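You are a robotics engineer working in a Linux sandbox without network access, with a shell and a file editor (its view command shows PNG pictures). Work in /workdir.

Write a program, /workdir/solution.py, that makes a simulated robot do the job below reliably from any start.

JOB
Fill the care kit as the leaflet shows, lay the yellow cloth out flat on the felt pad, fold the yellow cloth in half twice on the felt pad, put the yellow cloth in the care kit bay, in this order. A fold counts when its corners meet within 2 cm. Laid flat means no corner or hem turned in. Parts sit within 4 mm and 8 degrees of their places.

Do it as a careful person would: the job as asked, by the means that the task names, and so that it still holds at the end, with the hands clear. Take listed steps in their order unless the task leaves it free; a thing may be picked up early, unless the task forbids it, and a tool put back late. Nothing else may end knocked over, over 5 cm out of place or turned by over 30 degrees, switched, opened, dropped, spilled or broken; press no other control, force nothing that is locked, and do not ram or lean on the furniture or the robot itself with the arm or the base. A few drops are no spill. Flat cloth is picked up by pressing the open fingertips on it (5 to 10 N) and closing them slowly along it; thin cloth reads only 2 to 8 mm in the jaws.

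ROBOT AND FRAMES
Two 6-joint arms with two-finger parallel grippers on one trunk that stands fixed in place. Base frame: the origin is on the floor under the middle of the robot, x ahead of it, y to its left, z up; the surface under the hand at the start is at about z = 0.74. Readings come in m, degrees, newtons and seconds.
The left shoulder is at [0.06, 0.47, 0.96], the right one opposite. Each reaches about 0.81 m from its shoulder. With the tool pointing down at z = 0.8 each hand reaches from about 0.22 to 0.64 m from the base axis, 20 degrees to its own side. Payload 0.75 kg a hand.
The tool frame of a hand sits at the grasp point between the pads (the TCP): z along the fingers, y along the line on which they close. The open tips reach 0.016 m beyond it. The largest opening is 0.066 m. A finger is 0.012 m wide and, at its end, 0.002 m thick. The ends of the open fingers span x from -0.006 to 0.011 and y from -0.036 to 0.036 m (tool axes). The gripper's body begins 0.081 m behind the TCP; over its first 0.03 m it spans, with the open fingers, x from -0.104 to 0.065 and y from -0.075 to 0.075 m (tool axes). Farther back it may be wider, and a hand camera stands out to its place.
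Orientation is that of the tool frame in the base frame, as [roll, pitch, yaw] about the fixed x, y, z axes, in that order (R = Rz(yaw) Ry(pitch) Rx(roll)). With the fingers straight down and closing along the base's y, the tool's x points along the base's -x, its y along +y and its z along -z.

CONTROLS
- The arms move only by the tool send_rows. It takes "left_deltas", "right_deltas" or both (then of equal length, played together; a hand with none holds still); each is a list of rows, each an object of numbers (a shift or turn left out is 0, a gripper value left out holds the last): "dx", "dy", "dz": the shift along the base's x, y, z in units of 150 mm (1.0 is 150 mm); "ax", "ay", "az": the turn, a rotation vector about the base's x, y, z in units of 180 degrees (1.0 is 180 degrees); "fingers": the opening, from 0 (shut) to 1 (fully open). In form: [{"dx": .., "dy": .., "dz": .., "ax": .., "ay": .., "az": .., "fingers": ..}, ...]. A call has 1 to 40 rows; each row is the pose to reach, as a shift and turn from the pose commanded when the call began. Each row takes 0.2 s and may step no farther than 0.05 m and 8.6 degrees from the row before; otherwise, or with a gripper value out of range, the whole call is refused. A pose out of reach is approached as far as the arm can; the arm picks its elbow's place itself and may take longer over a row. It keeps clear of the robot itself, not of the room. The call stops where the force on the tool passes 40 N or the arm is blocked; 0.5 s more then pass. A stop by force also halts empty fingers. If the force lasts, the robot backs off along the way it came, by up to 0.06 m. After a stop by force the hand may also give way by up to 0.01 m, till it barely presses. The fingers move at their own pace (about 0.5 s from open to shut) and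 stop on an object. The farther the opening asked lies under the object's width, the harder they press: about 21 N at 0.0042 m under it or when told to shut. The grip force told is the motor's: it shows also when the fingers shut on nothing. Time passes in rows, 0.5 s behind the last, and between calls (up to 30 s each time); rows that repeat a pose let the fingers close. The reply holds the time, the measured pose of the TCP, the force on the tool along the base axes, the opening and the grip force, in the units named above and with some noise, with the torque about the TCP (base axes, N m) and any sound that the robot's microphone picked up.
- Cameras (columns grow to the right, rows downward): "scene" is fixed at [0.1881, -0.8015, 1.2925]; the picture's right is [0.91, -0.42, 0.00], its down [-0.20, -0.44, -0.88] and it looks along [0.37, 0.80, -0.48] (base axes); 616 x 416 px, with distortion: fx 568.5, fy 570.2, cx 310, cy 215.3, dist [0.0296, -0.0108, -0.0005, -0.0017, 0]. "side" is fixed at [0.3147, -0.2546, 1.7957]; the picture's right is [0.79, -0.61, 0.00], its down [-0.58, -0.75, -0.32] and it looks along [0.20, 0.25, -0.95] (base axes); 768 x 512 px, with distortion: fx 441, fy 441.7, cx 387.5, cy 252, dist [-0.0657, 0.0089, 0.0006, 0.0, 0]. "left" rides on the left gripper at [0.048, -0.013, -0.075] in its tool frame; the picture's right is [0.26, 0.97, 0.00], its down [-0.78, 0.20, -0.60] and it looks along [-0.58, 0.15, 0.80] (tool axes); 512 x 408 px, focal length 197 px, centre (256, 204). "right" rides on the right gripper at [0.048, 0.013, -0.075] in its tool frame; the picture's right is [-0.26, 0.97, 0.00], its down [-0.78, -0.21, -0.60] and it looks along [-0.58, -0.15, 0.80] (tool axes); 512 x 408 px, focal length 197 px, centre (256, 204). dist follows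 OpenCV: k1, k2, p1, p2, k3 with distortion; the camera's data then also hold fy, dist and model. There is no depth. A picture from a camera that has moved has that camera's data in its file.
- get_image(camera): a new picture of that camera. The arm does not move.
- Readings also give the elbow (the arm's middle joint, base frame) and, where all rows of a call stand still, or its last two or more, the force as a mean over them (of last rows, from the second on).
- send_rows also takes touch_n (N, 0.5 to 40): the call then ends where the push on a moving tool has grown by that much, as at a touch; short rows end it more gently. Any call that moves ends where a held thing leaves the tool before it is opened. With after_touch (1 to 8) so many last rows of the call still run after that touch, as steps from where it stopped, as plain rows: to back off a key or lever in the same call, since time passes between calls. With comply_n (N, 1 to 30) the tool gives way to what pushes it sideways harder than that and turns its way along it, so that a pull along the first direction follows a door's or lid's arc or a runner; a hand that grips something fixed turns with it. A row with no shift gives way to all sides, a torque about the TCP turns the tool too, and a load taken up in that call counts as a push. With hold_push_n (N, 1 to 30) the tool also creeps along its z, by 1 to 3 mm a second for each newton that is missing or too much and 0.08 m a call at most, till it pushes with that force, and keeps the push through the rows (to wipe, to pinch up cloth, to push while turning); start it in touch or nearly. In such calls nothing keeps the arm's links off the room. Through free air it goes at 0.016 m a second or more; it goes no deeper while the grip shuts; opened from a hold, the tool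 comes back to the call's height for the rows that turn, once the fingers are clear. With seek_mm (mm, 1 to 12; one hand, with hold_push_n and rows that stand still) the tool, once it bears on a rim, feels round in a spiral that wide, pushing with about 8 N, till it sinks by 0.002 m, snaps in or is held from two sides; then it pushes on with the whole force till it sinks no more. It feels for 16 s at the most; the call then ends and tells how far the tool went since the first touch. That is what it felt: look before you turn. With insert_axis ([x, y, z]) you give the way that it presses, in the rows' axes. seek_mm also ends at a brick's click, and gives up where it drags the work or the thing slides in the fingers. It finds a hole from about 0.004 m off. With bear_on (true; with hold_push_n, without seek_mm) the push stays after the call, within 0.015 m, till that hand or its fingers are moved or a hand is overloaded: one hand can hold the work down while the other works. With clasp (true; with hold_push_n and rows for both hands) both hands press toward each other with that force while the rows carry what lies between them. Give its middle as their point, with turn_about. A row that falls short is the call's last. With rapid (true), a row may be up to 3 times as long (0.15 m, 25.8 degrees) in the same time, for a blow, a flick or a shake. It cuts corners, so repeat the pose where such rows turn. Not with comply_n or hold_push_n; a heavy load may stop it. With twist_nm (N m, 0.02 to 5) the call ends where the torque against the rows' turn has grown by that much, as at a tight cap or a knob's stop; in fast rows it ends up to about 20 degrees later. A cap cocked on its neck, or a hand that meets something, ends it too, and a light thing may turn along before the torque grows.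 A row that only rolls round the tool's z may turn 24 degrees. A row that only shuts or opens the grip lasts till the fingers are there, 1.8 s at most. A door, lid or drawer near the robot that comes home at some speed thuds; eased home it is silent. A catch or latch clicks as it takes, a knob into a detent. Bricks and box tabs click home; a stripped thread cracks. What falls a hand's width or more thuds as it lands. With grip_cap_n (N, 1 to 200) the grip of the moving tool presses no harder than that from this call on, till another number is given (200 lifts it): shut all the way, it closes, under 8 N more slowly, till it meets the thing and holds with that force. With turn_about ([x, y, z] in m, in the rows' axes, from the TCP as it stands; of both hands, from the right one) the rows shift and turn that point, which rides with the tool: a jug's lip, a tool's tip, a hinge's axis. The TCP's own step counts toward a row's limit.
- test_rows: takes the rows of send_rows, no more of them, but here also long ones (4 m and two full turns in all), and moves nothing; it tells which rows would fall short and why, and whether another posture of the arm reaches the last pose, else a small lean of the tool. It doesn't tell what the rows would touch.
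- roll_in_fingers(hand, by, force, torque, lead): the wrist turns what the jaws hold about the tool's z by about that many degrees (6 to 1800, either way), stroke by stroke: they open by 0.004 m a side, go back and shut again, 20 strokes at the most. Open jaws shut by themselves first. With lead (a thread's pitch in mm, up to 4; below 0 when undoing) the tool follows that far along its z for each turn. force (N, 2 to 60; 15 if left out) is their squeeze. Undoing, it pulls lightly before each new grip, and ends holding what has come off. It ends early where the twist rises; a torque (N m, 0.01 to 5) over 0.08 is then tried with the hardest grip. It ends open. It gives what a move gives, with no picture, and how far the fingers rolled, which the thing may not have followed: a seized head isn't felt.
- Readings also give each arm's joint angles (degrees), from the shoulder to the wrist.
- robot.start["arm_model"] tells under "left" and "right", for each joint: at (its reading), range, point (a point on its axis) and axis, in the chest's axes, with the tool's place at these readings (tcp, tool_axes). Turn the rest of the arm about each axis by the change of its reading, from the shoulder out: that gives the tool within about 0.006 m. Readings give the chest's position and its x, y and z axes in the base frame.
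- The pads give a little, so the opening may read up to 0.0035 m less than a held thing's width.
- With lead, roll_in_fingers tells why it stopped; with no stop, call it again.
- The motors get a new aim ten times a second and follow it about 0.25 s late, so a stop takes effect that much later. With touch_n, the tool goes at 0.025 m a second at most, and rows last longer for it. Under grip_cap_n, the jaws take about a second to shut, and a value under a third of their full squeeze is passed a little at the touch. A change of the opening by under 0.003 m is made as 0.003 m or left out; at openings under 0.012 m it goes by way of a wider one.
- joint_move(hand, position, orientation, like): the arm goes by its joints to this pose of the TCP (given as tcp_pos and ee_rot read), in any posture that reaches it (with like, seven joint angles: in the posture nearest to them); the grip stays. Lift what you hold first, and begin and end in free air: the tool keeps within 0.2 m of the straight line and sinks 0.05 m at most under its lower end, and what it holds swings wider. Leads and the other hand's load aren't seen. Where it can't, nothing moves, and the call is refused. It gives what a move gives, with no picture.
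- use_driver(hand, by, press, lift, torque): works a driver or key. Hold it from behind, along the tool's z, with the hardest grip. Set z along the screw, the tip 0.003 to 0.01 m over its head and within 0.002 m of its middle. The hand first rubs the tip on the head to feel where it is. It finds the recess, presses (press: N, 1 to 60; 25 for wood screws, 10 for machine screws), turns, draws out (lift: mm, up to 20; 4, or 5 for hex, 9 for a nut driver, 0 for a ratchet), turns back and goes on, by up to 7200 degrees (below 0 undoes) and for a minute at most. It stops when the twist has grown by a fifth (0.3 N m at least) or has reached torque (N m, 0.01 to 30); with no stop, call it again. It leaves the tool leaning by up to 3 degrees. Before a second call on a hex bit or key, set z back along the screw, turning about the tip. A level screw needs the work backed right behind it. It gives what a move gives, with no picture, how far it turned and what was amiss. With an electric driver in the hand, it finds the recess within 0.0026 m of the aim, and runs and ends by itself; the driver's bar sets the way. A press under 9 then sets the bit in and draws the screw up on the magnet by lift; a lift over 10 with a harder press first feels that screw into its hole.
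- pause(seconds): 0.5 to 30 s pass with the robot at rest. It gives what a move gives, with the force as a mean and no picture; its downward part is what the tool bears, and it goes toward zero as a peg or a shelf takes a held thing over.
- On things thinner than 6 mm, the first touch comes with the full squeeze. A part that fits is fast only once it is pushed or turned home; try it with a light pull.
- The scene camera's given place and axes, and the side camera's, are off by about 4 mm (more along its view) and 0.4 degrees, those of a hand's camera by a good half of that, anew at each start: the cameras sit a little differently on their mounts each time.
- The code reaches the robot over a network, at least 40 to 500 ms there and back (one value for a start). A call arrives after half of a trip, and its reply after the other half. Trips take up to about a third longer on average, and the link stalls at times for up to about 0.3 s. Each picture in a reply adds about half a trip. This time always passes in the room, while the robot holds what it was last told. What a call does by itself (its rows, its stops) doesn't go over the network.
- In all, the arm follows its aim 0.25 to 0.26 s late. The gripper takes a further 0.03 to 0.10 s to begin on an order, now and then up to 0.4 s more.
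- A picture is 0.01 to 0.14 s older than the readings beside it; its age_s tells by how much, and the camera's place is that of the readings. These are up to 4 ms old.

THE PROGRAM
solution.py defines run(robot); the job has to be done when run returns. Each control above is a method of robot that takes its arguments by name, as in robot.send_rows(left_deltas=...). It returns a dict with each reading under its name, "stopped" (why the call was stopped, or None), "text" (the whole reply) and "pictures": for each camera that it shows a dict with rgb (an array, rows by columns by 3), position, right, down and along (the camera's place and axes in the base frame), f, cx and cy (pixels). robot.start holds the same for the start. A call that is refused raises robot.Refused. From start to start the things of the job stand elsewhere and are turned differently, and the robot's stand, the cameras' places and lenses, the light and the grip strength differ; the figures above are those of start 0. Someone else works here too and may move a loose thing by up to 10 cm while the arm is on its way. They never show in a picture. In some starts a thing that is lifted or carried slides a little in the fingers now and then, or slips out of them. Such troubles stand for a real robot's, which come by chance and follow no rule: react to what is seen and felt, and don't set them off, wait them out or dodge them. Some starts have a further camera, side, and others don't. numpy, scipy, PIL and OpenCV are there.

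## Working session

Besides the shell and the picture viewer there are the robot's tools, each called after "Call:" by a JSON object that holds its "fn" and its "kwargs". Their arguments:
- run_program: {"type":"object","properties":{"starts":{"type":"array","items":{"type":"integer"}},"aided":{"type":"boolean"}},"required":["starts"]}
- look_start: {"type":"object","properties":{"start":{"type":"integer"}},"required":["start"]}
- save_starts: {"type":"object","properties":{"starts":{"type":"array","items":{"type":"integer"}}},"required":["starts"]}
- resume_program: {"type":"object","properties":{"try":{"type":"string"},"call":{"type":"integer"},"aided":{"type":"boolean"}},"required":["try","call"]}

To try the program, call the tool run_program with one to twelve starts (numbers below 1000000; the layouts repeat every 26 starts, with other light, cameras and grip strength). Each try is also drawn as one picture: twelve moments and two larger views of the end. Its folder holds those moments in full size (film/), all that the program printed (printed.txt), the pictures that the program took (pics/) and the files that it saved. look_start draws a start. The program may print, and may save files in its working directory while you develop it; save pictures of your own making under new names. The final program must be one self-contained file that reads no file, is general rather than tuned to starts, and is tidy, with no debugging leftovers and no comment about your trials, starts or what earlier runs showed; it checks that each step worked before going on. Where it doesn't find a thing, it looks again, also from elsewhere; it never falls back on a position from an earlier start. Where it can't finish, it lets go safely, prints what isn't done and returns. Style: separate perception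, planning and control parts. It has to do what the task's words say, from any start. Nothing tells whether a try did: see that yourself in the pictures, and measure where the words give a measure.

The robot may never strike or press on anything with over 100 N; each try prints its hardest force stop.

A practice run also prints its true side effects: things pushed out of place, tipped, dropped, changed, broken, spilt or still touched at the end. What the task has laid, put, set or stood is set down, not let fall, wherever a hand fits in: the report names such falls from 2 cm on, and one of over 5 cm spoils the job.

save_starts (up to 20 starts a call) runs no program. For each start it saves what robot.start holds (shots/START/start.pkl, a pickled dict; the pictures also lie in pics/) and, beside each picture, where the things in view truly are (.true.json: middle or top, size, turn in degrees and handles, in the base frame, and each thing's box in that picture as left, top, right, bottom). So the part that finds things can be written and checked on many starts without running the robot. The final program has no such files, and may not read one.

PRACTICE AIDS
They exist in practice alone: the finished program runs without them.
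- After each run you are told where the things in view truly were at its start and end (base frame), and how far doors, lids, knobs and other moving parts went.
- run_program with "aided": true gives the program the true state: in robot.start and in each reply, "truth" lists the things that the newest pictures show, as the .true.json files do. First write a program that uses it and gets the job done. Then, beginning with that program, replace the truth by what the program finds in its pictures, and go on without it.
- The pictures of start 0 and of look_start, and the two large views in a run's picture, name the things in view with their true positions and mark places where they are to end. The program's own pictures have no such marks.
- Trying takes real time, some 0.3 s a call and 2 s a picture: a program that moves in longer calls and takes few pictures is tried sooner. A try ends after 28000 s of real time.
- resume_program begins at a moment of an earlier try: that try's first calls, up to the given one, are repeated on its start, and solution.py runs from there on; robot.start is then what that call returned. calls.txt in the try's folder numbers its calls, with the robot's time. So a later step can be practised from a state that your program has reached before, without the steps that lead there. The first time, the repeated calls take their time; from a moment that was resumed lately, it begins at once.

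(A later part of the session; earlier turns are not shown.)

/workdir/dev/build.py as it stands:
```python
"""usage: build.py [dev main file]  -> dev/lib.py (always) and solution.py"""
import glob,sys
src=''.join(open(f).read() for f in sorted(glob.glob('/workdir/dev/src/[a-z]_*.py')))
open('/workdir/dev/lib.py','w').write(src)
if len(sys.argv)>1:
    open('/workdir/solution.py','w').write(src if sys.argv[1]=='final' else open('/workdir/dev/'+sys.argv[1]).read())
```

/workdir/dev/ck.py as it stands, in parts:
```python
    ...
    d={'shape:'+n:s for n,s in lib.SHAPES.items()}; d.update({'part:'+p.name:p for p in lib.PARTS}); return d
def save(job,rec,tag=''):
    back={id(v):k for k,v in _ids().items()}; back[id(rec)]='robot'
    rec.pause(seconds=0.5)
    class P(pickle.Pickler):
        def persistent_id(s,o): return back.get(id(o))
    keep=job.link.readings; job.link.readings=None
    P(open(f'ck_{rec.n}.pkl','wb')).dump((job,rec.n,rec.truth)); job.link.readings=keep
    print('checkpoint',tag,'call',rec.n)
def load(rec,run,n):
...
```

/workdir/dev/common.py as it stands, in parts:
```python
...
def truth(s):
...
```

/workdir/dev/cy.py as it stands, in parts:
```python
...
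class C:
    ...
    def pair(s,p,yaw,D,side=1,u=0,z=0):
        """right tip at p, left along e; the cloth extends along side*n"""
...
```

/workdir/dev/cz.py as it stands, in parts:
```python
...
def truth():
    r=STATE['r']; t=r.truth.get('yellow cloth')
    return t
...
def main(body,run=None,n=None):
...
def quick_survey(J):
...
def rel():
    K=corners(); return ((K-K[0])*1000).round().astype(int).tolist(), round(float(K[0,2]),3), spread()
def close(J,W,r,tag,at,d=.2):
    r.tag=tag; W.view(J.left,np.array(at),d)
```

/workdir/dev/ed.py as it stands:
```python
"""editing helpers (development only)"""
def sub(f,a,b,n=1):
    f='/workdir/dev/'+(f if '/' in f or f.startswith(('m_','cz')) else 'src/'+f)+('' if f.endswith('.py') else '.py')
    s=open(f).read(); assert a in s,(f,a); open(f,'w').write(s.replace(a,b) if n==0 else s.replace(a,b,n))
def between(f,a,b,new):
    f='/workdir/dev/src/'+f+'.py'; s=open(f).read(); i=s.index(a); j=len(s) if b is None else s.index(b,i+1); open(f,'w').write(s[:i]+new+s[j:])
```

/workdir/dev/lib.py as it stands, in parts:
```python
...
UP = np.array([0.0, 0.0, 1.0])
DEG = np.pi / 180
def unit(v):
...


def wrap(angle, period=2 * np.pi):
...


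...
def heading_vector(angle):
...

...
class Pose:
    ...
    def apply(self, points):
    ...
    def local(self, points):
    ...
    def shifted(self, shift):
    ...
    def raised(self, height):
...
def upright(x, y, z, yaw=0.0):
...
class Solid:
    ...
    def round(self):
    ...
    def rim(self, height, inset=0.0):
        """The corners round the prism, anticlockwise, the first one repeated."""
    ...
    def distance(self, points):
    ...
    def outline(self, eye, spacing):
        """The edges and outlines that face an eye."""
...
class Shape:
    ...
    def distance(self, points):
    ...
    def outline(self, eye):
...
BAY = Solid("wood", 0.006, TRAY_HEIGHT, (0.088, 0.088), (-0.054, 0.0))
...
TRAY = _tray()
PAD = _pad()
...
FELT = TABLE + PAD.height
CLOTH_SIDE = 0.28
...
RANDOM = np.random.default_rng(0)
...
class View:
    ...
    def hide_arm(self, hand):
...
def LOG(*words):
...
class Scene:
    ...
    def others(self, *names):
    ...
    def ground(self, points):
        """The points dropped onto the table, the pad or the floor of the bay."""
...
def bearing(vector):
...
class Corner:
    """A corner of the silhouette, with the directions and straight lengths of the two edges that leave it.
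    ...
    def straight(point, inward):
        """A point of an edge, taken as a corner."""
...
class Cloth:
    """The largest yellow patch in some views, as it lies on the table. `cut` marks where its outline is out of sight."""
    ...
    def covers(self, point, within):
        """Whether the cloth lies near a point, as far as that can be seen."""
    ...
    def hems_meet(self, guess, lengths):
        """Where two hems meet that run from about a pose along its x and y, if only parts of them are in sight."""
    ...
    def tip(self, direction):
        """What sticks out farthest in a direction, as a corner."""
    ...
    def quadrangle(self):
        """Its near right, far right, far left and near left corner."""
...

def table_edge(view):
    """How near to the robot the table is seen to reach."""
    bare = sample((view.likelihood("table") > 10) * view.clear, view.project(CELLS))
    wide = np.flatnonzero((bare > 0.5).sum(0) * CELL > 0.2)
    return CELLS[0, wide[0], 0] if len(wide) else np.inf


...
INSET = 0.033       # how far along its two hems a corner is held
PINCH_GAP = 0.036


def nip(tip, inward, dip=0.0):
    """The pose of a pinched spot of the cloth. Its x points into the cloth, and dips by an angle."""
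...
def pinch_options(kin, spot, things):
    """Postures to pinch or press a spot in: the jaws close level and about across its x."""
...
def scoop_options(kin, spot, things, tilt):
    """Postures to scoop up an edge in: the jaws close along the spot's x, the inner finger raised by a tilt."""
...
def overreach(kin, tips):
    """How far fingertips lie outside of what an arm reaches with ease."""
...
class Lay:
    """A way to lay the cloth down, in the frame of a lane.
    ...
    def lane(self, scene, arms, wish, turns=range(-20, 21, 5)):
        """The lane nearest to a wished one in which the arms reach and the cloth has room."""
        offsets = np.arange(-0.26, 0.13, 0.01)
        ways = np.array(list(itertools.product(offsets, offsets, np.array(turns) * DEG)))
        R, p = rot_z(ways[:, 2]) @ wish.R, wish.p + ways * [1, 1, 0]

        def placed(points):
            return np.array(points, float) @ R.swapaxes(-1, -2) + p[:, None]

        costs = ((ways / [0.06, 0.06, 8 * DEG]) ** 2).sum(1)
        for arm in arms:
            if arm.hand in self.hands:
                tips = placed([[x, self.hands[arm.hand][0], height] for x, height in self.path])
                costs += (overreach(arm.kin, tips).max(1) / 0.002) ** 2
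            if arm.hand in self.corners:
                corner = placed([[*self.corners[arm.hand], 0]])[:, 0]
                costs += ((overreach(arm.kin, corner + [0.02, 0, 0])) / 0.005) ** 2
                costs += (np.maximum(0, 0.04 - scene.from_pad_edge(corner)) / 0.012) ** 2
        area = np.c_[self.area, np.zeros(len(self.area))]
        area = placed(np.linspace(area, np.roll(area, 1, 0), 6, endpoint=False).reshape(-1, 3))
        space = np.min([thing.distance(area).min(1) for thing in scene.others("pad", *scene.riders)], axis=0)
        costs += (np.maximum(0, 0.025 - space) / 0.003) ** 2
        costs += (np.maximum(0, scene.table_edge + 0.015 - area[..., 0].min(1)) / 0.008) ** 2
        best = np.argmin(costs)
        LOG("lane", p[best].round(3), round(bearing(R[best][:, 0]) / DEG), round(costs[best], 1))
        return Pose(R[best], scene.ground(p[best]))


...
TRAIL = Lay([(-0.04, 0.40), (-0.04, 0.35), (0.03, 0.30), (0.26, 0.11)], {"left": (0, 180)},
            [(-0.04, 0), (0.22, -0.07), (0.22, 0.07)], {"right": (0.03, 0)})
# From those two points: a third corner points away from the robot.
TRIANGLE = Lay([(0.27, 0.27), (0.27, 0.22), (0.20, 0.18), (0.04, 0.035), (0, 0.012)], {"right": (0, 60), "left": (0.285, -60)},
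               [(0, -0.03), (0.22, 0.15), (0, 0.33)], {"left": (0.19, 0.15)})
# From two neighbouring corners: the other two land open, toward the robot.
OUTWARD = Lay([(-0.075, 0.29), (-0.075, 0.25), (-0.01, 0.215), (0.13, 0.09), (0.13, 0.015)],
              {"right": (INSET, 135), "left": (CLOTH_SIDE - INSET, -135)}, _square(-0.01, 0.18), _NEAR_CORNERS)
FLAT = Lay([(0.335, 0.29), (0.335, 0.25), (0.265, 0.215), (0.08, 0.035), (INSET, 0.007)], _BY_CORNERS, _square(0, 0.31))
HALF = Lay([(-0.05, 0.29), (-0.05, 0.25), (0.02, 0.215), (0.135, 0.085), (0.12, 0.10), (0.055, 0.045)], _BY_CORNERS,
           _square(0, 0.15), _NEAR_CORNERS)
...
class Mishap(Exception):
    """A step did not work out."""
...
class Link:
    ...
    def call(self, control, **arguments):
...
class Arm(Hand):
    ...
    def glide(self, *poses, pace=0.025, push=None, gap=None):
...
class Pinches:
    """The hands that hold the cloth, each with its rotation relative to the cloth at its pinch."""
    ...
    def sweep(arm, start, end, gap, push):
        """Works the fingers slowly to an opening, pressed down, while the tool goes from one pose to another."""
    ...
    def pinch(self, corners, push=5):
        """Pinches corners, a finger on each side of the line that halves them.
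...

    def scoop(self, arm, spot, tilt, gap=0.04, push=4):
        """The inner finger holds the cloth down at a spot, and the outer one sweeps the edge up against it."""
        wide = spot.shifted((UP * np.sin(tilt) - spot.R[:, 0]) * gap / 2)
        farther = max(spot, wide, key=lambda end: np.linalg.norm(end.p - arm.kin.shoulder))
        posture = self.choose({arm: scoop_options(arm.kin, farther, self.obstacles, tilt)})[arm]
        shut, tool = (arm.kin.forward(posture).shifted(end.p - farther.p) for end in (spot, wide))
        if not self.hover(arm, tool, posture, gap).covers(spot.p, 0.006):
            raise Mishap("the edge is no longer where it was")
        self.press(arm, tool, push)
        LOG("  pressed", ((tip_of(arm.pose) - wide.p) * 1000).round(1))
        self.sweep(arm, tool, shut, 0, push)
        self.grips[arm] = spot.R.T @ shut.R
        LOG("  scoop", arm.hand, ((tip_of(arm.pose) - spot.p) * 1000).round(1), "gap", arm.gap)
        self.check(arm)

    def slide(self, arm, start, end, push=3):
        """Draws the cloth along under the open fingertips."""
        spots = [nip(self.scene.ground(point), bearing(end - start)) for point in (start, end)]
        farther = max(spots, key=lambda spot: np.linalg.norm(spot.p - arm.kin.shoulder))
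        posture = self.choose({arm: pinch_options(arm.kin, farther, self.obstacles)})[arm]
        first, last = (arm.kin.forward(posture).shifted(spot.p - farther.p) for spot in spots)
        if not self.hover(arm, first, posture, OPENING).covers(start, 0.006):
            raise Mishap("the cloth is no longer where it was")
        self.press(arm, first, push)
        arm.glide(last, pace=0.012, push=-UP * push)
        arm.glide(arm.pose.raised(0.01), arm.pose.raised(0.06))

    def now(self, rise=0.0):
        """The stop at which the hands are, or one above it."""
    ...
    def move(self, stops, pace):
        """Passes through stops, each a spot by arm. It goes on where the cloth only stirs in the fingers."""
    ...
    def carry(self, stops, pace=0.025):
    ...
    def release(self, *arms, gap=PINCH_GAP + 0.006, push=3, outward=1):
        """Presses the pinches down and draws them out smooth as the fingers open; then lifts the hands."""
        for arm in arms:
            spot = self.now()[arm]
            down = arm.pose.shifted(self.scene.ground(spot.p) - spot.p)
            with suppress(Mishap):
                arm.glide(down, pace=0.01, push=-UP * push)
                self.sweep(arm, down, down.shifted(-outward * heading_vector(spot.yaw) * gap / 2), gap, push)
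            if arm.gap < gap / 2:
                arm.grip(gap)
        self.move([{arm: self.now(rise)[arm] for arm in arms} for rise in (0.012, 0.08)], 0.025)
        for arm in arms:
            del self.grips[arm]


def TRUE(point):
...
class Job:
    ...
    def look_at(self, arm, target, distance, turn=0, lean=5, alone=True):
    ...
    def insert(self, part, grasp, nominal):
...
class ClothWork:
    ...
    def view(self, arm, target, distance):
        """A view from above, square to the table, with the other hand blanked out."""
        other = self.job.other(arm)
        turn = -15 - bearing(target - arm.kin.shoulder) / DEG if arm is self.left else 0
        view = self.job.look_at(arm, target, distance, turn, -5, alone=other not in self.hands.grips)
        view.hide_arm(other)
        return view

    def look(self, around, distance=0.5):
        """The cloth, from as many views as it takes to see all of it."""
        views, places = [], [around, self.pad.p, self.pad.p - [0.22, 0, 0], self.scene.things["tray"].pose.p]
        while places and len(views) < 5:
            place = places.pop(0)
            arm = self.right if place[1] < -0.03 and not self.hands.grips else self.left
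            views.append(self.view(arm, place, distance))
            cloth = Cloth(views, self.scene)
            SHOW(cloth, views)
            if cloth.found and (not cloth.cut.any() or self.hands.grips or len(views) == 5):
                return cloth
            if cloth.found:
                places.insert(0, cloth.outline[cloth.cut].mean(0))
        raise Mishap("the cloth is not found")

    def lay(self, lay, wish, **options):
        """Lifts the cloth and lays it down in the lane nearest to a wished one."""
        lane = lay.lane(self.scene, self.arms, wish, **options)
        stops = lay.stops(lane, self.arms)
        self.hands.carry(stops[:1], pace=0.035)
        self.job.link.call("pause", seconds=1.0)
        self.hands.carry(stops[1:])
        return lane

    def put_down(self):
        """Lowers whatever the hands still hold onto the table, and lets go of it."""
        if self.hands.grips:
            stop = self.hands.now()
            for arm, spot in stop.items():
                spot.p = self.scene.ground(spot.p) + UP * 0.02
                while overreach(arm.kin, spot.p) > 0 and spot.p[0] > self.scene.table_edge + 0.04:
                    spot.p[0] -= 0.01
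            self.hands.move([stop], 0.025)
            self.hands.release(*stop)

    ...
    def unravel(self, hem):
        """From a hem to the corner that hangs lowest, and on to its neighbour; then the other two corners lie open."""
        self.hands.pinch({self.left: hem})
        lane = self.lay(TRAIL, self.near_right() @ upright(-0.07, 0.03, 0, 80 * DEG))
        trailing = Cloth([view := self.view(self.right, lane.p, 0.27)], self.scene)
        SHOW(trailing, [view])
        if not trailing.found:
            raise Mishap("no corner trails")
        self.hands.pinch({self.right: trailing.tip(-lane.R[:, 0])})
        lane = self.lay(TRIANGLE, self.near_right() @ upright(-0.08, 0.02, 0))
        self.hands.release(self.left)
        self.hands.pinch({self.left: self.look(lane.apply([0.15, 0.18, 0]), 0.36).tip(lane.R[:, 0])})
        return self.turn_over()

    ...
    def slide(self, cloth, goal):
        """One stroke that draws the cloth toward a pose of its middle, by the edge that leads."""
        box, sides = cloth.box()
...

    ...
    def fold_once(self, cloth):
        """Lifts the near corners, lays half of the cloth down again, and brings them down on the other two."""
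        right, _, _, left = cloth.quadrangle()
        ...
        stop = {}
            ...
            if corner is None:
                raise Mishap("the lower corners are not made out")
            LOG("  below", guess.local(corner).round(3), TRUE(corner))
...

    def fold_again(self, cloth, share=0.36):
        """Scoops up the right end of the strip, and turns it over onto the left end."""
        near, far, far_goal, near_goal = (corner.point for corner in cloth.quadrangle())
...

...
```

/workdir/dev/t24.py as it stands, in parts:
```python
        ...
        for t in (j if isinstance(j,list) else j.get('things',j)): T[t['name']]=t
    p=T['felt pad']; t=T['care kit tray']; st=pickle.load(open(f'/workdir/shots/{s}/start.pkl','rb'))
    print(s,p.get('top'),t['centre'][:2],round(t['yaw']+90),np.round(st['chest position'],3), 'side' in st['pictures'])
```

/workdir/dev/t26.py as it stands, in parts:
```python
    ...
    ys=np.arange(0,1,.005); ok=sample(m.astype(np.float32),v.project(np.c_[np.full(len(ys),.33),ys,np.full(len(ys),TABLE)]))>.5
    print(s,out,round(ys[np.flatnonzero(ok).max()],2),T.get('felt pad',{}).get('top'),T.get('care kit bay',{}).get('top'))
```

View /workdir/view/a.png

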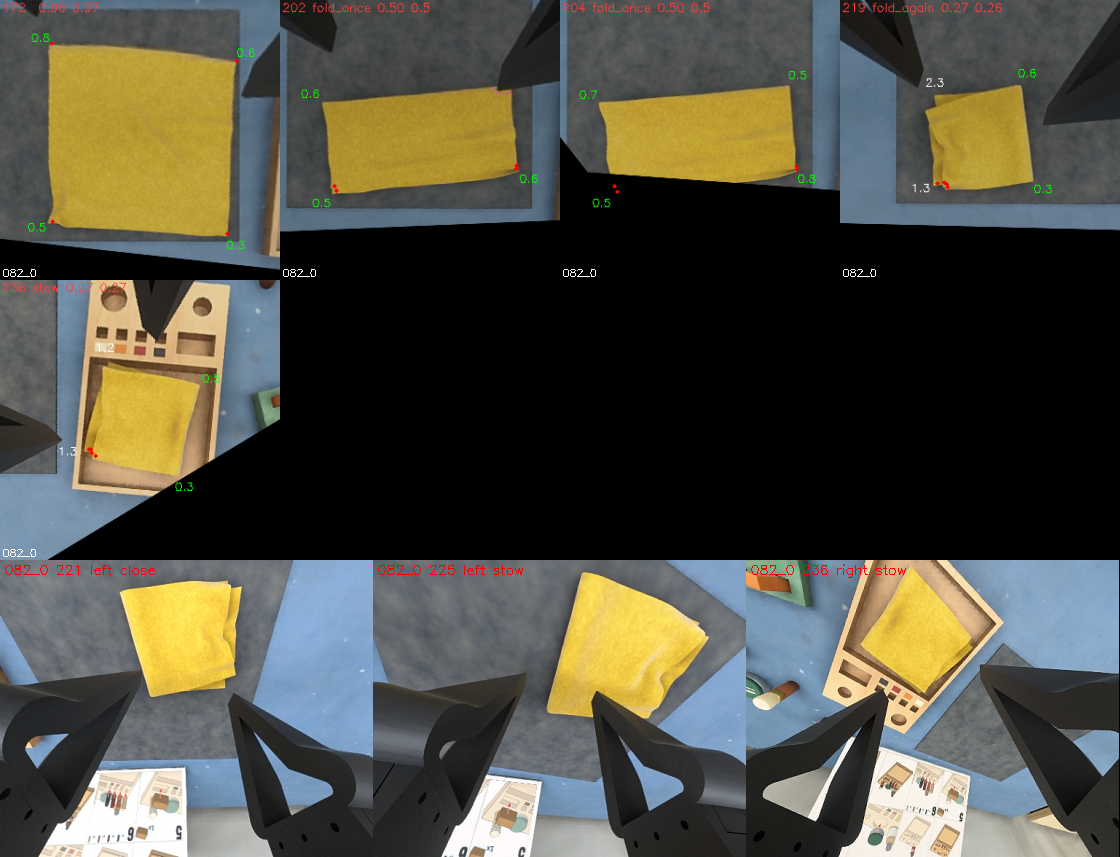

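```bash
cd /workdir/dev; python - <<'E'
from common import *
for s in range(26):
    T=truth(s); t=T['care kit tray']; p=T['felt pad']; p=p.get('top') or p.get('centre'); c=T['yellow cloth']['centre']
    a=np.radians(t['yaw']+90); b=np.array(t['centre'][:2])+np.array([[np.cos(a),-np.sin(a)],[np.sin(a),np.cos(a)]])@[-.054,-.043]
    print(s,'pad',p[:2],'tray',t['centre'][:2],round(t['yaw']+90),'gap',round(p[1]-.185-t['centre'][1]-.096,3),'cloth',np.round(np.subtract(c,p)[:2],2),'rL',round(np.hypot(b[0]-.06,b[1]-.47),3),'rR',round(np.hypot(b[0]-.06,b[1]+.47),3))
E
```

```text
0 pad [0.555, 0.215] tray [0.501, -0.112] -5 gap 0.046 cloth [-0.02  0.02] rL 0.729 rR 0.499
1 pad [0.555, 0.165] tray [0.507, -0.142] 0 gap 0.026 cloth [-0.02  0.02] rL 0.764 rR 0.485
2 pad [0.555, 0.265] tray [0.493, -0.066] 4 gap 0.05 cloth [-0.02  0.02] rL 0.697 rR 0.523
3 pad [0.555, 0.365] tray [0.575, 0.036] 1 gap 0.048 cloth [-0.02  0.03] rL 0.665 rR 0.653
4 pad [0.555, 0.265] tray [0.479, -0.076] 1 gap 0.06 cloth [-0.02  0.02] rL 0.694 rR 0.506
5 pad [0.555, 0.215] tray [0.518, -0.095] -3 gap 0.029 cloth [-0.02  0.02] rL 0.726 rR 0.523
6 pad [0.555, 0.165] tray [0.545, -0.154] 0 gap 0.038 cloth [-0.02  0.02] rL 0.794 rR 0.51
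7 pad [0.555, 0.165] tray [0.511, -0.157] 4 gap 0.041 cloth [-0.02  0.02] rL 0.784 rR 0.481
8 pad [0.555, 0.265] tray [0.501, -0.068] 2 gap 0.052 cloth [-0.02  0.02] rL 0.7 rR 0.528
9 pad [0.555, 0.365] tray [0.492, 0.053] -3 gap 0.031 cloth [-0.02  0.03] rL 0.592 rR 0.612
10 pad [0.555, 0.265] tray [0.482, -0.046] -2 gap 0.03 cloth [-0.02  0.02] rL 0.667 rR 0.53
11 pad [0.555, 0.215] tray [0.507, -0.124] 2 gap 0.058 cloth [-0.02  0.02] rL 0.751 rR 0.496
12 pad [0.555, 0.215] tray [0.557, -0.109] -4 gap 0.043 cloth [-0.02  0.02] rL 0.759 rR 0.545
13 pad [0.605, 0.215] tray [0.562, -0.122] -1 gap 0.056 cloth [-0.02  0.02] rL 0.776 rR 0.542
14 pad [0.555, 0.265] tray [0.489, -0.037] 1 gap 0.021 cloth [-0.02  0.02] rL 0.667 rR 0.541
15 pad [0.555, 0.165] tray [0.506, -0.164] 7 gap 0.048 cloth [-0.02  0.02] rL 0.791 rR 0.473
16 pad [0.555, 0.265] tray [0.515, -0.061] 5 gap 0.045 cloth [-0.02  0.02] rL 0.706 rR 0.543
17 pad [0.555, 0.165] tray [0.528, -0.158] -7 gap 0.042 cloth [-0.02  0.02] rL 0.78 rR 0.493Traceback (most recent call last):
  File "<stdin>", line 3, in <module>
KeyError: 'felt pad'
```

```bash
cd /workdir/dev; cat > src/g_cloth.py <<'E'


# ======================================================================================
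# The job: the cloth
# ======================================================================================


class ClothWork:
    """Looks at the cloth, takes the one step that its state asks for, and looks again.

    `stage` is the last state that was seen on the pad: None, or the number of folds."""

    def __init__(self, job):
        self.job, self.scene = job, job.scene
        self.left, self.right = self.arms = job.arms
        self.hands = Pinches(job.scene, job.travel)
        self.around, self.stage, self.unravelled = None, None, 0

    @property
    def pad(self):
        pose = self.scene.things["pad"].pose
        return upright(*pose.p[:2], FELT, wrap(pose.yaw, np.pi))

    @property
    def bay(self):
        pose = self.scene.things["tray"].pose @ upright(*BAY.centre, BAY.bottom)
        return upright(*pose.p, wrap(pose.yaw, np.pi / 2))

    def on_pad(self, x=0.0, y=0.0, yaw=0.0):
        """A pose relative to where the near right corner of the flat cloth is to lie."""
        return self.pad @ upright(*(np.array([0.014 + x, 0.016 + y]) - PAD.solids[0].half), 0, yaw)

    def view(self, arm, target, distance):
        """A view from above, square to the table, with the other hand blanked out."""
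        other = self.job.other(arm)
        turn = -15 - bearing(target - arm.kin.shoulder) / DEG if arm is self.left else 0
        view = self.job.look_at(arm, target, distance, turn, -5, alone=other not in self.hands.grips)
        view.hide_arm(other)
        return view

    def look(self, around, distance=0.5):
        """The cloth, from as many views as it takes to see all of it."""
        views, places = [], [around, self.pad.p, self.pad.p - [0.22, 0, 0], self.bay.p]
        while places and len(views) < 5:
            place = places.pop(0)
            arm = self.right if place[1] < -0.03 and not self.hands.grips else self.left
            views.append(self.view(arm, place, distance))
            cloth = Cloth(views, self.scene)
            if cloth.found and (not cloth.cut.any() or self.hands.grips or len(views) == 5):
                SHOW(cloth, views)
                return cloth
            if cloth.found:
                places.insert(0, cloth.outline[cloth.cut].mean(0))
        raise Mishap("the cloth is not found")

    def step(self):
        """Tells whether the cloth lies folded in the bay, and otherwise brings it a step nearer to that."""
        if self.around is None:
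            self.around = self.pad.p
            self.scene.table_edge = table_edge(self.view(self.left, self.pad.p - [0.25, 0, 0], 0.4))
        cloth = self.look(self.around, 0.5 if self.stage is None else 0.36)
        self.around, folds = cloth.middle, cloth.folds()
        if folds is None or (folds > 0 and (self.stage is None or folds > self.stage + 1)):
            self.stage = None
            self.open_up(cloth)
        elif folds != self.stage and cloth.beyond(self.pad, PAD.solids[0].half) > -0.002:
            self.slide(cloth, self.on_pad(*(cloth.box()[1] / 2 + 0.004)))
        elif folds == 2 and cloth.beyond(self.bay, BAY.half) < 0.003:
            return True
        else:
            self.stage = folds
            (self.fold_once, self.fold_again, self.stow)[folds](cloth)
        return False

    def lay(self, lay, wish, **options):
        """Lifts the cloth and lays it down in the lane nearest to a wished one."""
        lane = lay.lane(self.scene, self.arms, wish, **options)
        stops = lay.stops(lane, self.arms)
        self.around = lane.apply([*np.mean(lay.area, axis=0), 0])
        self.hands.carry(stops[:1], pace=0.035)
        self.job.link.call("pause", seconds=1.0)
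        self.hands.carry(stops[1:])
        return lane

    def put_down(self):
        """Lowers whatever the hands still hold onto the table, and lets go of it."""
        if self.hands.grips:
            stop = self.hands.now()
            for arm, spot in stop.items():
                spot.p = self.scene.ground(spot.p) + UP * 0.02
                while overreach(arm.kin, spot.p) > 0 and spot.p[0] > self.scene.table_edge + 0.04:
                    spot.p[0] -= 0.01
            self.hands.move([stop], 0.025)
            self.hands.release(*stop)

    def slide(self, cloth, goal):
        """One stroke that draws the cloth toward a pose of its middle, by the edge that leads."""
        box, sides = cloth.box()
        way = unit(goal.R.T @ (goal.p - box.p) * [1, 1, 0])
        handle = way / np.max(np.abs(way[:2]) / (sides / 2 - 0.025))
        handle = handle - way * 0.035 * np.abs(np.sin(2 * bearing(way)))
        start, end = box.apply(handle), goal.apply(handle)
        stroke = unit((end - start) * [1, 1, 0]) * min(np.linalg.norm((end - start)[:2]) + 0.008, 0.12)
        LOG("  slide", start.round(3), end.round(3), round(box.yaw / DEG))
        self.hands.slide(self.left, cloth, start, start + stroke)
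        self.around = cloth.middle + stroke

    # ---- laying it out

    def open_up(self, cloth):
        if pair := near_corners(cloth, self.right, self.left):
            self.hands.pinch(pair)
            if max(corner.flaw for corner in pair.values()) < 1.3:
                self.lay(FLAT, self.on_pad())
                self.hands.release(*self.arms)
            else:
                self.turn_over()
        else:
            self.unravelled += 1
            self.unravel(first_pinch(cloth, self.left, self.hands.obstacles, self.unravelled))

    def unravel(self, first):
        """From any edge to the corner that hangs lowest, and on to its neighbour; then the other two corners lie open."""
        self.hands.pinch({self.left: first})
        lane = self.lay(TRAIL, self.on_pad(-0.07, 0.03, 80 * DEG))
        trailing = Cloth([view := self.view(self.right, lane.p, 0.27)], self.scene)
        SHOW(trailing, [view])
        if not trailing.found:
            raise Mishap("no corner trails")
        corner = trailing.tip(-lane.R[:, 0])
        LOG("  trails", lane.local(corner.point).round(3))
        self.hands.pinch({self.right: corner})
        lane = self.lay(triangle(np.clip(0.285 - lane.local(corner.point)[0], 0.2, 0.29)), self.on_pad(-0.08, 0.02))
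        self.hands.release(self.left)
        self.hands.pinch({self.left: self.look(lane.apply([0.15, 0.18, 0]), 0.36).tip(lane.R[:, 0])})
        self.turn_over()

    def turn_over(self):
        self.lay(OUTWARD, self.on_pad(-0.07, 0.02))
        self.hands.release(*self.arms, push=0)

    # ---- folding it

    def fold_once(self, cloth):
        """Lifts the near corners, lays half of the cloth down again, and brings them down on the other two."""
        right, _, _, left = cloth.quadrangle()
        short = overreach(self.right.kin, right.point + right.inward * INSET * np.sqrt(2))
        if short > 0.015:
            return self.slide(cloth, cloth.box()[0].shifted(-unit([1, 0.5, 0]) * (1.4 * short + 0.01)))
        self.hands.pinch({self.right: right, self.left: left})
        lane, stop = self.lay(HALF, self.on_pad(0.02, 0.01)), {}
        for arm, guess, lengths in ((self.right, lane, (0.055, 0.1)), (self.left, lane @ upright(0, CLOTH_SIDE, 0, -90 * DEG), (0.1, 0.055))):
            below = Cloth([self.scene.look(arm)], self.scene)
            corner = below.hems_meet(guess, lengths) if below.found else None
            if corner is None:
                raise Mishap("the lower corners are not made out")
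            LOG("  below", guess.local(corner).round(3), TRUE(corner))
            stop[arm] = Pose(guess.R, self.scene.ground(corner)) @ nip([INSET, INSET, 0.008], 45 * DEG)
        self.hands.carry([stop], pace=0.015)
        self.hands.release(*self.arms)

    def fold_again(self, cloth):
        """Scoops up the right end of the strip, and turns it over onto the left end."""
        start, stops = arch(cloth, self.scene)
        self.hands.scoop(self.left, cloth, start, 1.3 * DEG)
        self.hands.carry([{self.left: stop} for stop in stops])
        self.hands.release(self.left, gap=0.03, outward=-1)
        self.around = (cloth.middle + stops[-1].p) / 2

    # ---- stowing it

    def stow(self, cloth):
        """Scoops up the last crease, and draws the folded cloth after it toward the bay and over its rim."""
        near, far = (corner.point for corner in cloth.quadrangle()[:2])
        inward = unit(np.cross(UP, far - near))
        start = nip(self.scene.ground((near + far) / 2 + inward * BITE), bearing(inward))
        arm, stops = drag(start, self.bay, self.right, self.left, self.hands.obstacles)
        LOG("  stow", arm.hand, [self.bay.local(stop.p).round(3).tolist() for stop in stops])
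        self.hands.scoop(arm, cloth, start, 3 * DEG, gap=2 * BITE)
        self.hands.carry([{arm: stop} for stop in stops], pace=0.015)
        self.hands.release(arm, gap=0.03, push=2)
        self.around = stops[-1].apply([CLOTH_SIDE / 4 - BITE, 0, 0])


def SHOW(cloth, views):
    pass
E
python - <<'E'
from ed import *
sub('c_sight','''

def table_edge(''','''
    def beyond(self, pose, half):
        """How far it sticks out of a rectangle."""
        return (np.abs(pose.local(self.outline)[:, :2]) - half).max()

    def folds(self):
        """How often it is neatly folded in half, the first crease lying across; None if it lies otherwise."""
        corners, sides = self.quadrangle(), self.box()[1] / CLOTH_SIDE
        area = self.area / CLOTH_SIDE ** 2
        LOG("shape", round(area, 3), sides.round(2), round(area / sides.prod(), 2), [round(float(corner.flaw), 1) for corner in corners], REL())
        if area > 0.88 and area > 0.88 * sides.prod() and all(corner.flaw < 1.6 for corner in corners):
            return 0
        for folds, nominal in ((1, [0.5, 1]), (2, [0.5, 0.5])):
            if np.abs(sides - nominal).max() < 0.075 and area > 0.83 * sides.prod():
                return folds
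        return None

    def agrees(self, earlier):
        """Whether what is seen of the outline lies where it lay."""
        seen = self.outline[~self.cut][::4] if self.found else []
        return len(seen) > 10 and np.percentile(cdist(seen, earlier.outline[::4]).min(1), 70) < 0.012


def REL():
    pass


def table_edge(''')
between('d_zcloth','        area = np.c_[self.area','        best = np.argmin','''        area = np.c_[self.area, np.zeros(len(self.area))]
        area = placed(np.linspace(area, np.roll(area, 1, 0), 6, endpoint=False).reshape(-1, 3))
        from_tray = (np.abs(scene.things["tray"].pose.local(area)[..., :2]) - TRAY.solids[0].half).max(-1).min(1)
        costs += (np.maximum(0, 0.025 - from_tray) / 0.008) ** 2
        for thing in scene.others("pad", "tray"):
            costs += (np.maximum(0, 0.025 - thing.distance(area + UP * 0.03).min(1)) / 0.003) ** 2
        costs += (np.maximum(0, scene.table_edge + 0.015 - area[..., 0].min(1)) / 0.008) ** 2
''')
between('d_zcloth','# From those two points','# From two neighbouring','')
open('src/d_zcloth.py','a').write('''

def triangle(span):
    """From two points that far apart, one of them a corner: a third corner points away from the robot."""
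    return Lay([(0.27, 0.27), (0.27, 0.22), (0.20, 0.18), (0.04, 0.035), (0, 0.012)], {"right": (0, 60), "left": (span, -60)},
               [(0, -0.03), (0.22, 0.15), (0, span + 0.04)], {"left": (0.19, 0.15)})


def near_corners(cloth, right_arm, left_arm):
    """Two corners, one for each arm, that lie a side apart with the cloth beyond them; or None."""
    corners = cloth.corners + [cloth.tip(heading_vector(turn * DEG)) for turn in (-135, 135)]
    pairs = []
    for right, left in itertools.permutations(corners, 2):
        across = left.point - right.point
        onward = unit(np.cross(across, UP))
        if (0.84 < np.linalg.norm(across) / CLOTH_SIDE < 1.05 and across[1] > 0.15
                and ((cloth.outline - right.point) @ onward).min() > -0.035
                and max(overreach(right_arm.kin, right.point + 0.03 * right.inward), overreach(left_arm.kin, left.point)) < 0.015):
            pairs.append({right_arm: right, left_arm: left})
    return min(pairs, key=lambda pair: sum(min(corner.flaw, 5) for corner in pair.values()), default=None)


def first_pinch(cloth, arm, things, attempt):
    """Where to take up a heap: at best a hem near a corner that lies open, else any corner or edge. Later attempts vary."""
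    options = [(3 + min(corner.flaw, 3), corner) for corner in cloth.corners]
    options += [(7, cloth.tip(heading_vector(turn * DEG))) for turn in range(0, 360, 45)]
    for corner in cloth.corners:
        for edge, other, length in zip(corner.edges, corner.edges[::-1], corner.lengths):
            along = min(length - 0.027, 0.06)
            if corner.flaw < 1.2 and along > 0.03:
                hem = Corner.straight(corner.point + edge * along, unit(other - edge * (other @ edge)))
                options.append((corner.flaw + (0.06 - along) / 0.03, hem))
    costs = [cost + RANDOM.uniform(0, attempt - 1)
             + min(pinch_options(arm.kin, nip(corner.point + 0.03 * corner.inward, bearing(corner.inward)), things)[1], default=np.inf) / 8
             for cost, corner in options]
    return options[np.argmin(costs)][1]


def arch(strip, scene, share=0.36):
    """Where to scoop up the right end of a strip, and the stops that turn it over onto the left end."""
    near, far, far_goal, near_goal = (corner.point for corner in strip.quadrangle())
    way = unit(near_goal - near)
    start = scene.ground(near + share * (far - near) + way * 0.02)
    end = scene.ground(near_goal + unit(far_goal - near_goal) * share * np.linalg.norm(far - near) - way * 0.021)
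    path = [(0.01, 0.025, 0), (0.12, 0.07, 0), (0.3, 0.11, 0), (0.5, 0.125, 0), (0.7, 0.11, 10), (0.88, 0.07, 20), (1, 0.035, 25), (1, 0.012, 5)]
    return nip(start, bearing(way)), [nip(start + (end - start) * done + UP * height, bearing(way), dip * DEG) for done, height, dip in path]


def drag(start, bay, right_arm, left_arm, things):
    """The arm that draws the folded cloth on from a spot by its crease, and its stops.

    Where neither arm reaches both ends, the left one brings it to the side of the tray."""
    def spots(path):
        path = [nip(start.p + UP * 0.02, start.yaw)] + [bay @ nip([0, y, z], 90 * DEG) for y, z in path if y < bay.local(start.p)[1] - 0.01]
        return path + [path[-1].raised(-0.012)]

    into_bay = spots([(0.14, 0.035), (0.10, 0.045), (0.02, 0.04), (-0.042, 0.025)])
    if overreach(left_arm.kin, into_bay[-1].p) < 0.022:
        return left_arm, into_bay
    if len(scoop_options(right_arm.kin, start, things, 3 * DEG)[0]):
        return right_arm, into_bay
    return left_arm, spots([(TRAY.solids[0].half[1] + 0.042 + BITE, 0.018)])
''')
sub('d_zcloth','PINCH_GAP = 0.036','PINCH_GAP = 0.036\nBITE = 0.025        # how far inside its crease the folded cloth is held')
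sub('e_zcloth','def scoop(self, arm, spot, tilt','def scoop(self, arm, cloth, spot, tilt')
sub('e_zcloth','''.covers(spot.p, 0.006):
            raise Mishap("the edge is''','''.agrees(cloth):
            raise Mishap("the cloth is''')
sub('e_zcloth','def slide(self, arm, start','def slide(self, arm, cloth, start')
sub('e_zcloth','OPENING).covers(start, 0.006)','OPENING).agrees(cloth)')
sub('e_zcloth','''            with suppress(Mishap):
                arm.glide(down, pace=0.01, push=-UP * push)
                self.sweep(arm, down, down.shifted(-outward * heading_vector(spot.yaw) * gap / 2), gap, push)
''','''            with suppress(Mishap):
                if push:
                    arm.glide(down, pace=0.01, push=-UP * push)
                    self.sweep(arm, down, down.shifted(-outward * heading_vector(spot.yaw) * gap / 2), gap, push)
''')
sub('cz','def close(','lib.REL=lambda: truth() and (truth()["lies_open"],*rel()[::2])\ndef close(')
open('cz.py','a').write('''def cloth_loop(J,W,r,steps=16):
    for k in range(steps):
        try:
            if W.step(): LOG('DONE',r.last['clock'],rel()); return
        except Mishap as e: LOG('MISHAP',e); W.put_down()
        ck.save(J,r,quiet=True)
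''')
sub('./ck.py',"def save(job,rec,tag=''):","def save(job,rec,tag='',quiet=True):")
sub('./ck.py',"    print('checkpoint',tag,'call',rec.n)","    lib.LOG('ck',rec.n)")
E
cd ..; cat > dev/m_c1.py <<'E'
import sys; sys.path.insert(0,'/workdir/dev')
from cz import *
def body(J,W,r):
    quick_survey(J); ck.save(J,r); cloth_loop(J,W,r,14)
run=main(body)
E
python dev/build.py m_c1.py; python -c "import sys; sys.path.insert(0,'dev'); import cz"; python -m pyflakes dev/lib.py 2>&1 | head
```

```text
python3.13: No module named pyflakes
```

Call:
{"fn": "run_program", "kwargs": {"starts": [1,2,5,6,9,13], "aided": true}}

```text
start 1: the program ran to its end; ended at 704 s after 417 calls; force stops 0; side effects: none; picture: runs/083_start1/film.png
truly, at the start (base frame, m): care kit tray middle [0.507, -0.142, 0.753], turned -90.0 degrees; small oil bottle middle [0.735, -0.321, 0.783], turned -107.0 degrees; beeswax tin middle [0.681, -0.426, 0.752], turned -116.0 degrees; round wax dauber middle [0.59, -0.329, 0.776], turned -96.0 degrees; cork rubbing block middle [0.611, -0.442, 0.756], turned -103.0 degrees; cream filler stick middle [0.459, -0.397, 0.774], turned -86.0 degrees; orange filler stick middle [0.497, -0.344, 0.774], turned -86.0 degrees; red filler stick middle [0.501, -0.394, 0.774], turned -86.0 degrees; black filler stick middle [0.455, -0.347, 0.774], turned -86.0 degrees; yellow cloth middle [0.539, 0.19, 0.763], its own corners [[0.505, 0.179, 0.744], [0.56, 0.109, 0.744], [0.48, 0.16, 0.769], [0.612, 0.282, 0.748]], 20% lying open; felt pad top [0.555, 0.165, 0.743], turned -90.0 degrees; care kit bay top [0.453, -0.143, 0.746], turned -90.0 degrees; wax stick block middle [0.478, -0.37, 0.749], turned -86.0 degrees
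truly, at the end (base frame, m): care kit tray middle [0.507, -0.142, 0.753], turned -90.0 degrees; small oil bottle middle [0.735, -0.321, 0.783], turned -107.0 degrees; beeswax tin middle [0.681, -0.426, 0.752], turned -116.0 degrees; round wax dauber middle [0.59, -0.329, 0.776], turned -96.0 degrees; cork rubbing block middle [0.611, -0.442, 0.756], turned -103.0 degrees; cream filler stick middle [0.459, -0.397, 0.774], turned -86.0 degrees; orange filler stick middle [0.497, -0.344, 0.774], turned -86.0 degrees; red filler stick middle [0.501, -0.394, 0.774], turned -86.0 degrees; black filler stick middle [0.455, -0.347, 0.774], turned -86.0 degrees; yellow cloth middle [0.345, 0.152, 0.748], its own corners [[0.23, 0.043, 0.749], [0.442, 0.048, 0.75], [0.452, 0.261, 0.756], [0.282, 0.27, 0.741]], 70% lying open; felt pad top [0.555, 0.165, 0.743], turned -90.0 degrees; care kit bay top [0.453, -0.143, 0.746], turned -90.0 degrees; leaflet middle [0.865, 0.044, 0.873], turned -89.0 degrees; wax stick block middle [0.478, -0.37, 0.749], turned -86.0 degrees
real 1462 sim 703.6 calls 417 pics 69

start 2: the program ran to its end; ended at 574 s after 316 calls; force stops 0; side effects: none; picture: runs/083_start2/film.png
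truly, at the start (base frame, m): care kit tray middle [0.493, -0.066, 0.753], turned -86.0 degrees; small oil bottle middle [0.761, -0.21, 0.783], turned -106.0 degrees; beeswax tin middle [0.686, -0.246, 0.752], turned -94.0 degrees; round wax dauber middle [0.613, -0.239, 0.776], turned -73.0 degrees; cork rubbing block middle [0.578, -0.328, 0.756], turned -51.0 degrees; cream filler stick middle [0.425, -0.289, 0.774], turned -64.0 degrees; orange filler stick middle [0.44, -0.225, 0.774], turned -64.0 degrees; red filler stick middle [0.462, -0.27, 0.774], turned -64.0 degrees; black filler stick middle [0.403, -0.244, 0.774], turned -64.0 degrees; yellow cloth middle [0.54, 0.29, 0.763], its own corners [[0.505, 0.279, 0.744], [0.56, 0.209, 0.744], [0.48, 0.26, 0.769], [0.612, 0.382, 0.748]], 20% lying open; felt pad top [0.555, 0.265, 0.743], turned -90.0 degrees; care kit bay top [0.439, -0.07, 0.746], turned -86.0 degrees
truly, at the end (base frame, m): care kit tray middle [0.493, -0.066, 0.753], turned -86.0 degrees; small oil bottle middle [0.761, -0.21, 0.783], turned -106.0 degrees; beeswax tin middle [0.686, -0.246, 0.752], turned -94.0 degrees; round wax dauber middle [0.613, -0.239, 0.776], turned -73.0 degrees; cork rubbing block middle [0.578, -0.328, 0.756], turned -51.0 degrees; cream filler stick middle [0.425, -0.289, 0.774], turned -64.0 degrees; orange filler stick middle [0.44, -0.225, 0.774], turned -64.0 degrees; red filler stick middle [0.462, -0.27, 0.774], turned -64.0 degrees; black filler stick middle [0.403, -0.244, 0.774], turned -64.0 degrees; yellow cloth middle [0.45, -0.061, 0.753], its own corners [[0.394, -0.019, 0.751], [0.402, 0.014, 0.752], [0.393, 0.005, 0.753], [0.387, 0.009, 0.747]], 25% lying open; felt pad top [0.555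, 0.265, 0.743], turned -90.0 degrees; care kit bay top [0.439, -0.07, 0.746], turned -86.0 degrees; wax stick block middle [0.433, -0.257, 0.749], turned -64.0 degrees
real 1113 sim 574.1 calls 316 pics 60

start 5: the program ran to its end; ended at 745 s after 412 calls; force stops 0; side effects: none; picture: runs/083_start5/film.png
truly, at the start (base frame, m): care kit tray middle [0.518, -0.095, 0.753], turned -93.0 degrees; small oil bottle middle [0.682, -0.248, 0.783], turned -70.0 degrees; beeswax tin middle [0.628, -0.343, 0.752], turned -80.0 degrees; round wax dauber middle [0.541, -0.276, 0.776], turned -91.0 degrees; cork rubbing block middle [0.523, -0.351, 0.756], turned -86.0 degrees; cream filler stick middle [0.42, -0.332, 0.774], turned -96.0 degrees; orange filler stick middle [0.466, -0.286, 0.774], turned -96.0 degrees; red filler stick middle [0.461, -0.336, 0.774], turned -96.0 degrees; black filler stick middle [0.425, -0.282, 0.774], turned -96.0 degrees; yellow cloth middle [0.54, 0.24, 0.763], its own corners [[0.505, 0.229, 0.744], [0.56, 0.159, 0.744], [0.48, 0.21, 0.769], [0.612, 0.332, 0.748]], 20% lying open; felt pad top [0.555, 0.215, 0.743], turned -90.0 degrees; care kit bay top [0.464, -0.092, 0.746], turned -93.0 degrees; wax stick block middle [0.443, -0.309, 0.749], turned -96.0 degrees
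truly, at the end (base frame, m): care kit tray middle [0.518, -0.095, 0.753], turned -93.0 degrees; small oil bottle middle [0.682, -0.248, 0.783], turned -70.0 degrees; beeswax tin middle [0.628, -0.343, 0.752], turned -80.0 degrees; round wax dauber middle [0.541, -0.276, 0.776], turned -91.0 degrees; cork rubbing block middle [0.523, -0.351, 0.756], turned -86.0 degrees; cream filler stick middle [0.42, -0.332, 0.774], turned -96.0 degrees; orange filler stick middle [0.466, -0.286, 0.774], turned -96.0 degrees; red filler stick middle [0.461, -0.336, 0.774], turned -96.0 degrees; black filler stick middle [0.425, -0.282, 0.774], turned -96.0 degrees; yellow cloth middle [0.381, 0.206, 0.748], its own corners [[0.274, 0.086, 0.744], [0.325, 0.296, 0.741], [0.434, 0.341, 0.747], [0.422, 0.079, 0.768]], 58% lying open; felt pad top [0.555, 0.215, 0.743], turned -90.0 degrees; care kit bay top [0.464, -0.092, 0.746], turned -93.0 degrees; wax stick block middle [0.443, -0.309, 0.749], turned -96.0 degrees
real 1617 sim 745.4 calls 412 pics 62

start 6: the program ran to its end; ended at 915 s after 423 calls; force stops 0; side effects: none; picture: runs/083_start6/film.png
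truly, at the start (base frame, m): care kit tray middle [0.545, -0.154, 0.753], turned -90.0 degrees; small oil bottle middle [0.753, -0.283, 0.783], turned -113.0 degrees; beeswax tin middle [0.691, -0.365, 0.752], turned -61.0 degrees; round wax dauber middle [0.595, -0.332, 0.776], turned -106.0 degrees; cork rubbing block middle [0.56, -0.396, 0.756], turned -77.0 degrees; cream filler stick middle [0.454, -0.367, 0.774], turned -66.0 degrees; orange filler stick middle [0.472, -0.304, 0.774], turned -66.0 degrees; red filler stick middle [0.492, -0.349, 0.774], turned -66.0 degrees; black filler stick middle [0.434, -0.321, 0.774], turned -66.0 degrees; yellow cloth middle [0.539, 0.19, 0.763], its own corners [[0.505, 0.179, 0.744], [0.56, 0.109, 0.744], [0.48, 0.16, 0.769], [0.612, 0.282, 0.748]], 20% lying open; felt pad top [0.555, 0.165, 0.743], turned -90.0 degrees; care kit bay top [0.491, -0.154, 0.746], turned -90.0 degrees; wax stick block middle [0.463, -0.335, 0.749], turned -66.0 degrees
truly, at the end (base frame, m): care kit tray middle [0.545, -0.154, 0.753], turned -90.0 degrees; small oil bottle middle [0.753, -0.283, 0.783], turned -113.0 degrees; beeswax tin middle [0.691, -0.365, 0.752], turned -61.0 degrees; round wax dauber middle [0.595, -0.332, 0.776], turned -106.0 degrees; cork rubbing block middle [0.56, -0.396, 0.756], turned -77.0 degrees; cream filler stick middle [0.454, -0.367, 0.774], turned -66.0 degrees; orange filler stick middle [0.472, -0.304, 0.774], turned -66.0 degrees; red filler stick middle [0.492, -0.349, 0.774], turned -66.0 degrees; black filler stick middle [0.434, -0.321, 0.774], turned -66.0 degrees; yellow cloth middle [0.416, 0.157, 0.755], its own corners [[0.447, 0.329, 0.744], [0.45, 0.077, 0.753], [0.455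, 0.023, 0.748], [0.365, 0.154, 0.741]], 30% lying open; felt pad top [0.555, 0.165, 0.743], turned -90.0 degrees; care kit bay top [0.491, -0.154, 0.746], turned -90.0 degrees; wax stick block middle [0.463, -0.335, 0.749], turned -66.0 degrees; leaflet middle [0.842, 0.069, 0.873], turned -91.0 degrees
real 1952 sim 914.8 calls 423 pics 63

start 9: the program ran to its end; ended at 704 s after 322 calls; force stops 0; side effects: none; picture: runs/083_start9/film.png
truly, at the start (base frame, m): care kit tray middle [0.492, 0.053, 0.753], turned -93.0 degrees; small oil bottle middle [0.648, -0.123, 0.783], turned -64.0 degrees; beeswax tin middle [0.634, -0.238, 0.752], turned -118.0 degrees; round wax dauber middle [0.506, -0.122, 0.776], turned -83.0 degrees; cork rubbing block middle [0.54, -0.239, 0.756], turned -57.0 degrees; cream filler stick middle [0.368, -0.146, 0.774], turned -93.0 degrees; orange filler stick middle [0.413, -0.099, 0.774], turned -93.0 degrees; red filler stick middle [0.41, -0.148, 0.774], turned -93.0 degrees; black filler stick middle [0.371, -0.096, 0.774], turned -93.0 degrees; yellow cloth middle [0.54, 0.39, 0.763], its own corners [[0.505, 0.379, 0.744], [0.56, 0.309, 0.744], [0.48, 0.36, 0.769], [0.612, 0.482, 0.748]], 20% lying open; felt pad top [0.555, 0.365, 0.743], turned -90.0 degrees; care kit bay top [0.438, 0.056, 0.746], turned -93.0 degrees; wax stick block middle [0.391, -0.122, 0.749], turned -93.0 degrees
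truly, at the end (base frame, m): care kit tray middle [0.492, 0.053, 0.753], turned -93.0 degrees; small oil bottle middle [0.648, -0.123, 0.783], turned -64.0 degrees; beeswax tin middle [0.634, -0.238, 0.752], turned -118.0 degrees; round wax dauber middle [0.506, -0.122, 0.776], turned -83.0 degrees; cork rubbing block middle [0.54, -0.239, 0.756], turned -57.0 degrees; cream filler stick middle [0.368, -0.146, 0.774], turned -93.0 degrees; orange filler stick middle [0.413, -0.099, 0.774], turned -93.0 degrees; red filler stick middle [0.41, -0.148, 0.774], turned -93.0 degrees; black filler stick middle [0.371, -0.096, 0.774], turned -93.0 degrees; yellow cloth middle [0.334, 0.312, 0.756], its own corners [[0.379, 0.434, 0.741], [0.282, 0.376, 0.741], [0.362, 0.191, 0.75], [0.275, 0.26, 0.752]], 28% lying open; felt pad top [0.555, 0.365, 0.743], turned -90.0 degrees; care kit bay top [0.438, 0.056, 0.746], turned -93.0 degrees; wax stick block middle [0.391, -0.122, 0.749], turned -93.0 degrees
real 1588 sim 703.4 calls 322 pics 54

start 13: the program ran to its end; ended at 655 s after 356 calls; force stops 0; side effects: none; picture: runs/083_start13/film.png
truly, at the start (base frame, m): care kit tray middle [0.562, -0.122, 0.753], turned -91.0 degrees; small oil bottle middle [0.792, -0.271, 0.783], turned -71.0 degrees; beeswax tin middle [0.707, -0.3, 0.752], turned -73.0 degrees; round wax dauber middle [0.603, -0.283, 0.776], turned -112.0 degrees; cork rubbing block middle [0.562, -0.363, 0.756], turned -119.0 degrees; cream filler stick middle [0.415, -0.337, 0.774], turned -74.0 degrees; orange filler stick middle [0.441, -0.277, 0.774], turned -74.0 degrees; red filler stick middle [0.455, -0.325, 0.774], turned -74.0 degrees; black filler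 stick middle [0.401, -0.289, 0.774], turned -74.0 degrees; yellow cloth middle [0.589, 0.24, 0.763], its own corners [[0.555, 0.229, 0.744], [0.61, 0.159, 0.744], [0.53, 0.21, 0.769], [0.662, 0.332, 0.748]], 20% lying open; felt pad top [0.605, 0.215, 0.743], turned -90.0 degrees; care kit bay top [0.508, -0.122, 0.746], turned -91.0 degrees; wax stick block middle [0.428, -0.307, 0.749], turned -74.0 degrees
truly, at the end (base frame, m): care kit tray middle [0.562, -0.122, 0.753], turned -91.0 degrees; small oil bottle middle [0.792, -0.271, 0.783], turned -71.0 degrees; beeswax tin middle [0.707, -0.3, 0.752], turned -73.0 degrees; round wax dauber middle [0.603, -0.283, 0.776], turned -112.0 degrees; cork rubbing block middle [0.562, -0.363, 0.756], turned -119.0 degrees; cream filler stick middle [0.415, -0.337, 0.774], turned -74.0 degrees; orange filler stick middle [0.441, -0.277, 0.774], turned -74.0 degrees; red filler stick middle [0.455, -0.325, 0.774], turned -74.0 degrees; black filler stick middle [0.401, -0.289, 0.774], turned -74.0 degrees; yellow cloth middle [0.416, 0.298, 0.759], its own corners [[0.48, 0.241, 0.772], [0.377, 0.271, 0.741], [0.381, 0.314, 0.741], [0.397, 0.254, 0.75]], 20% lying open; felt pad top [0.605, 0.215, 0.743], turned -90.0 degrees; care kit bay top [0.508, -0.122, 0.746], turned -91.0 degrees; wax stick block middle [0.428, -0.307, 0.749], turned -74.0 degrees
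real 1479 sim 654.8 calls 356 pics 60
```

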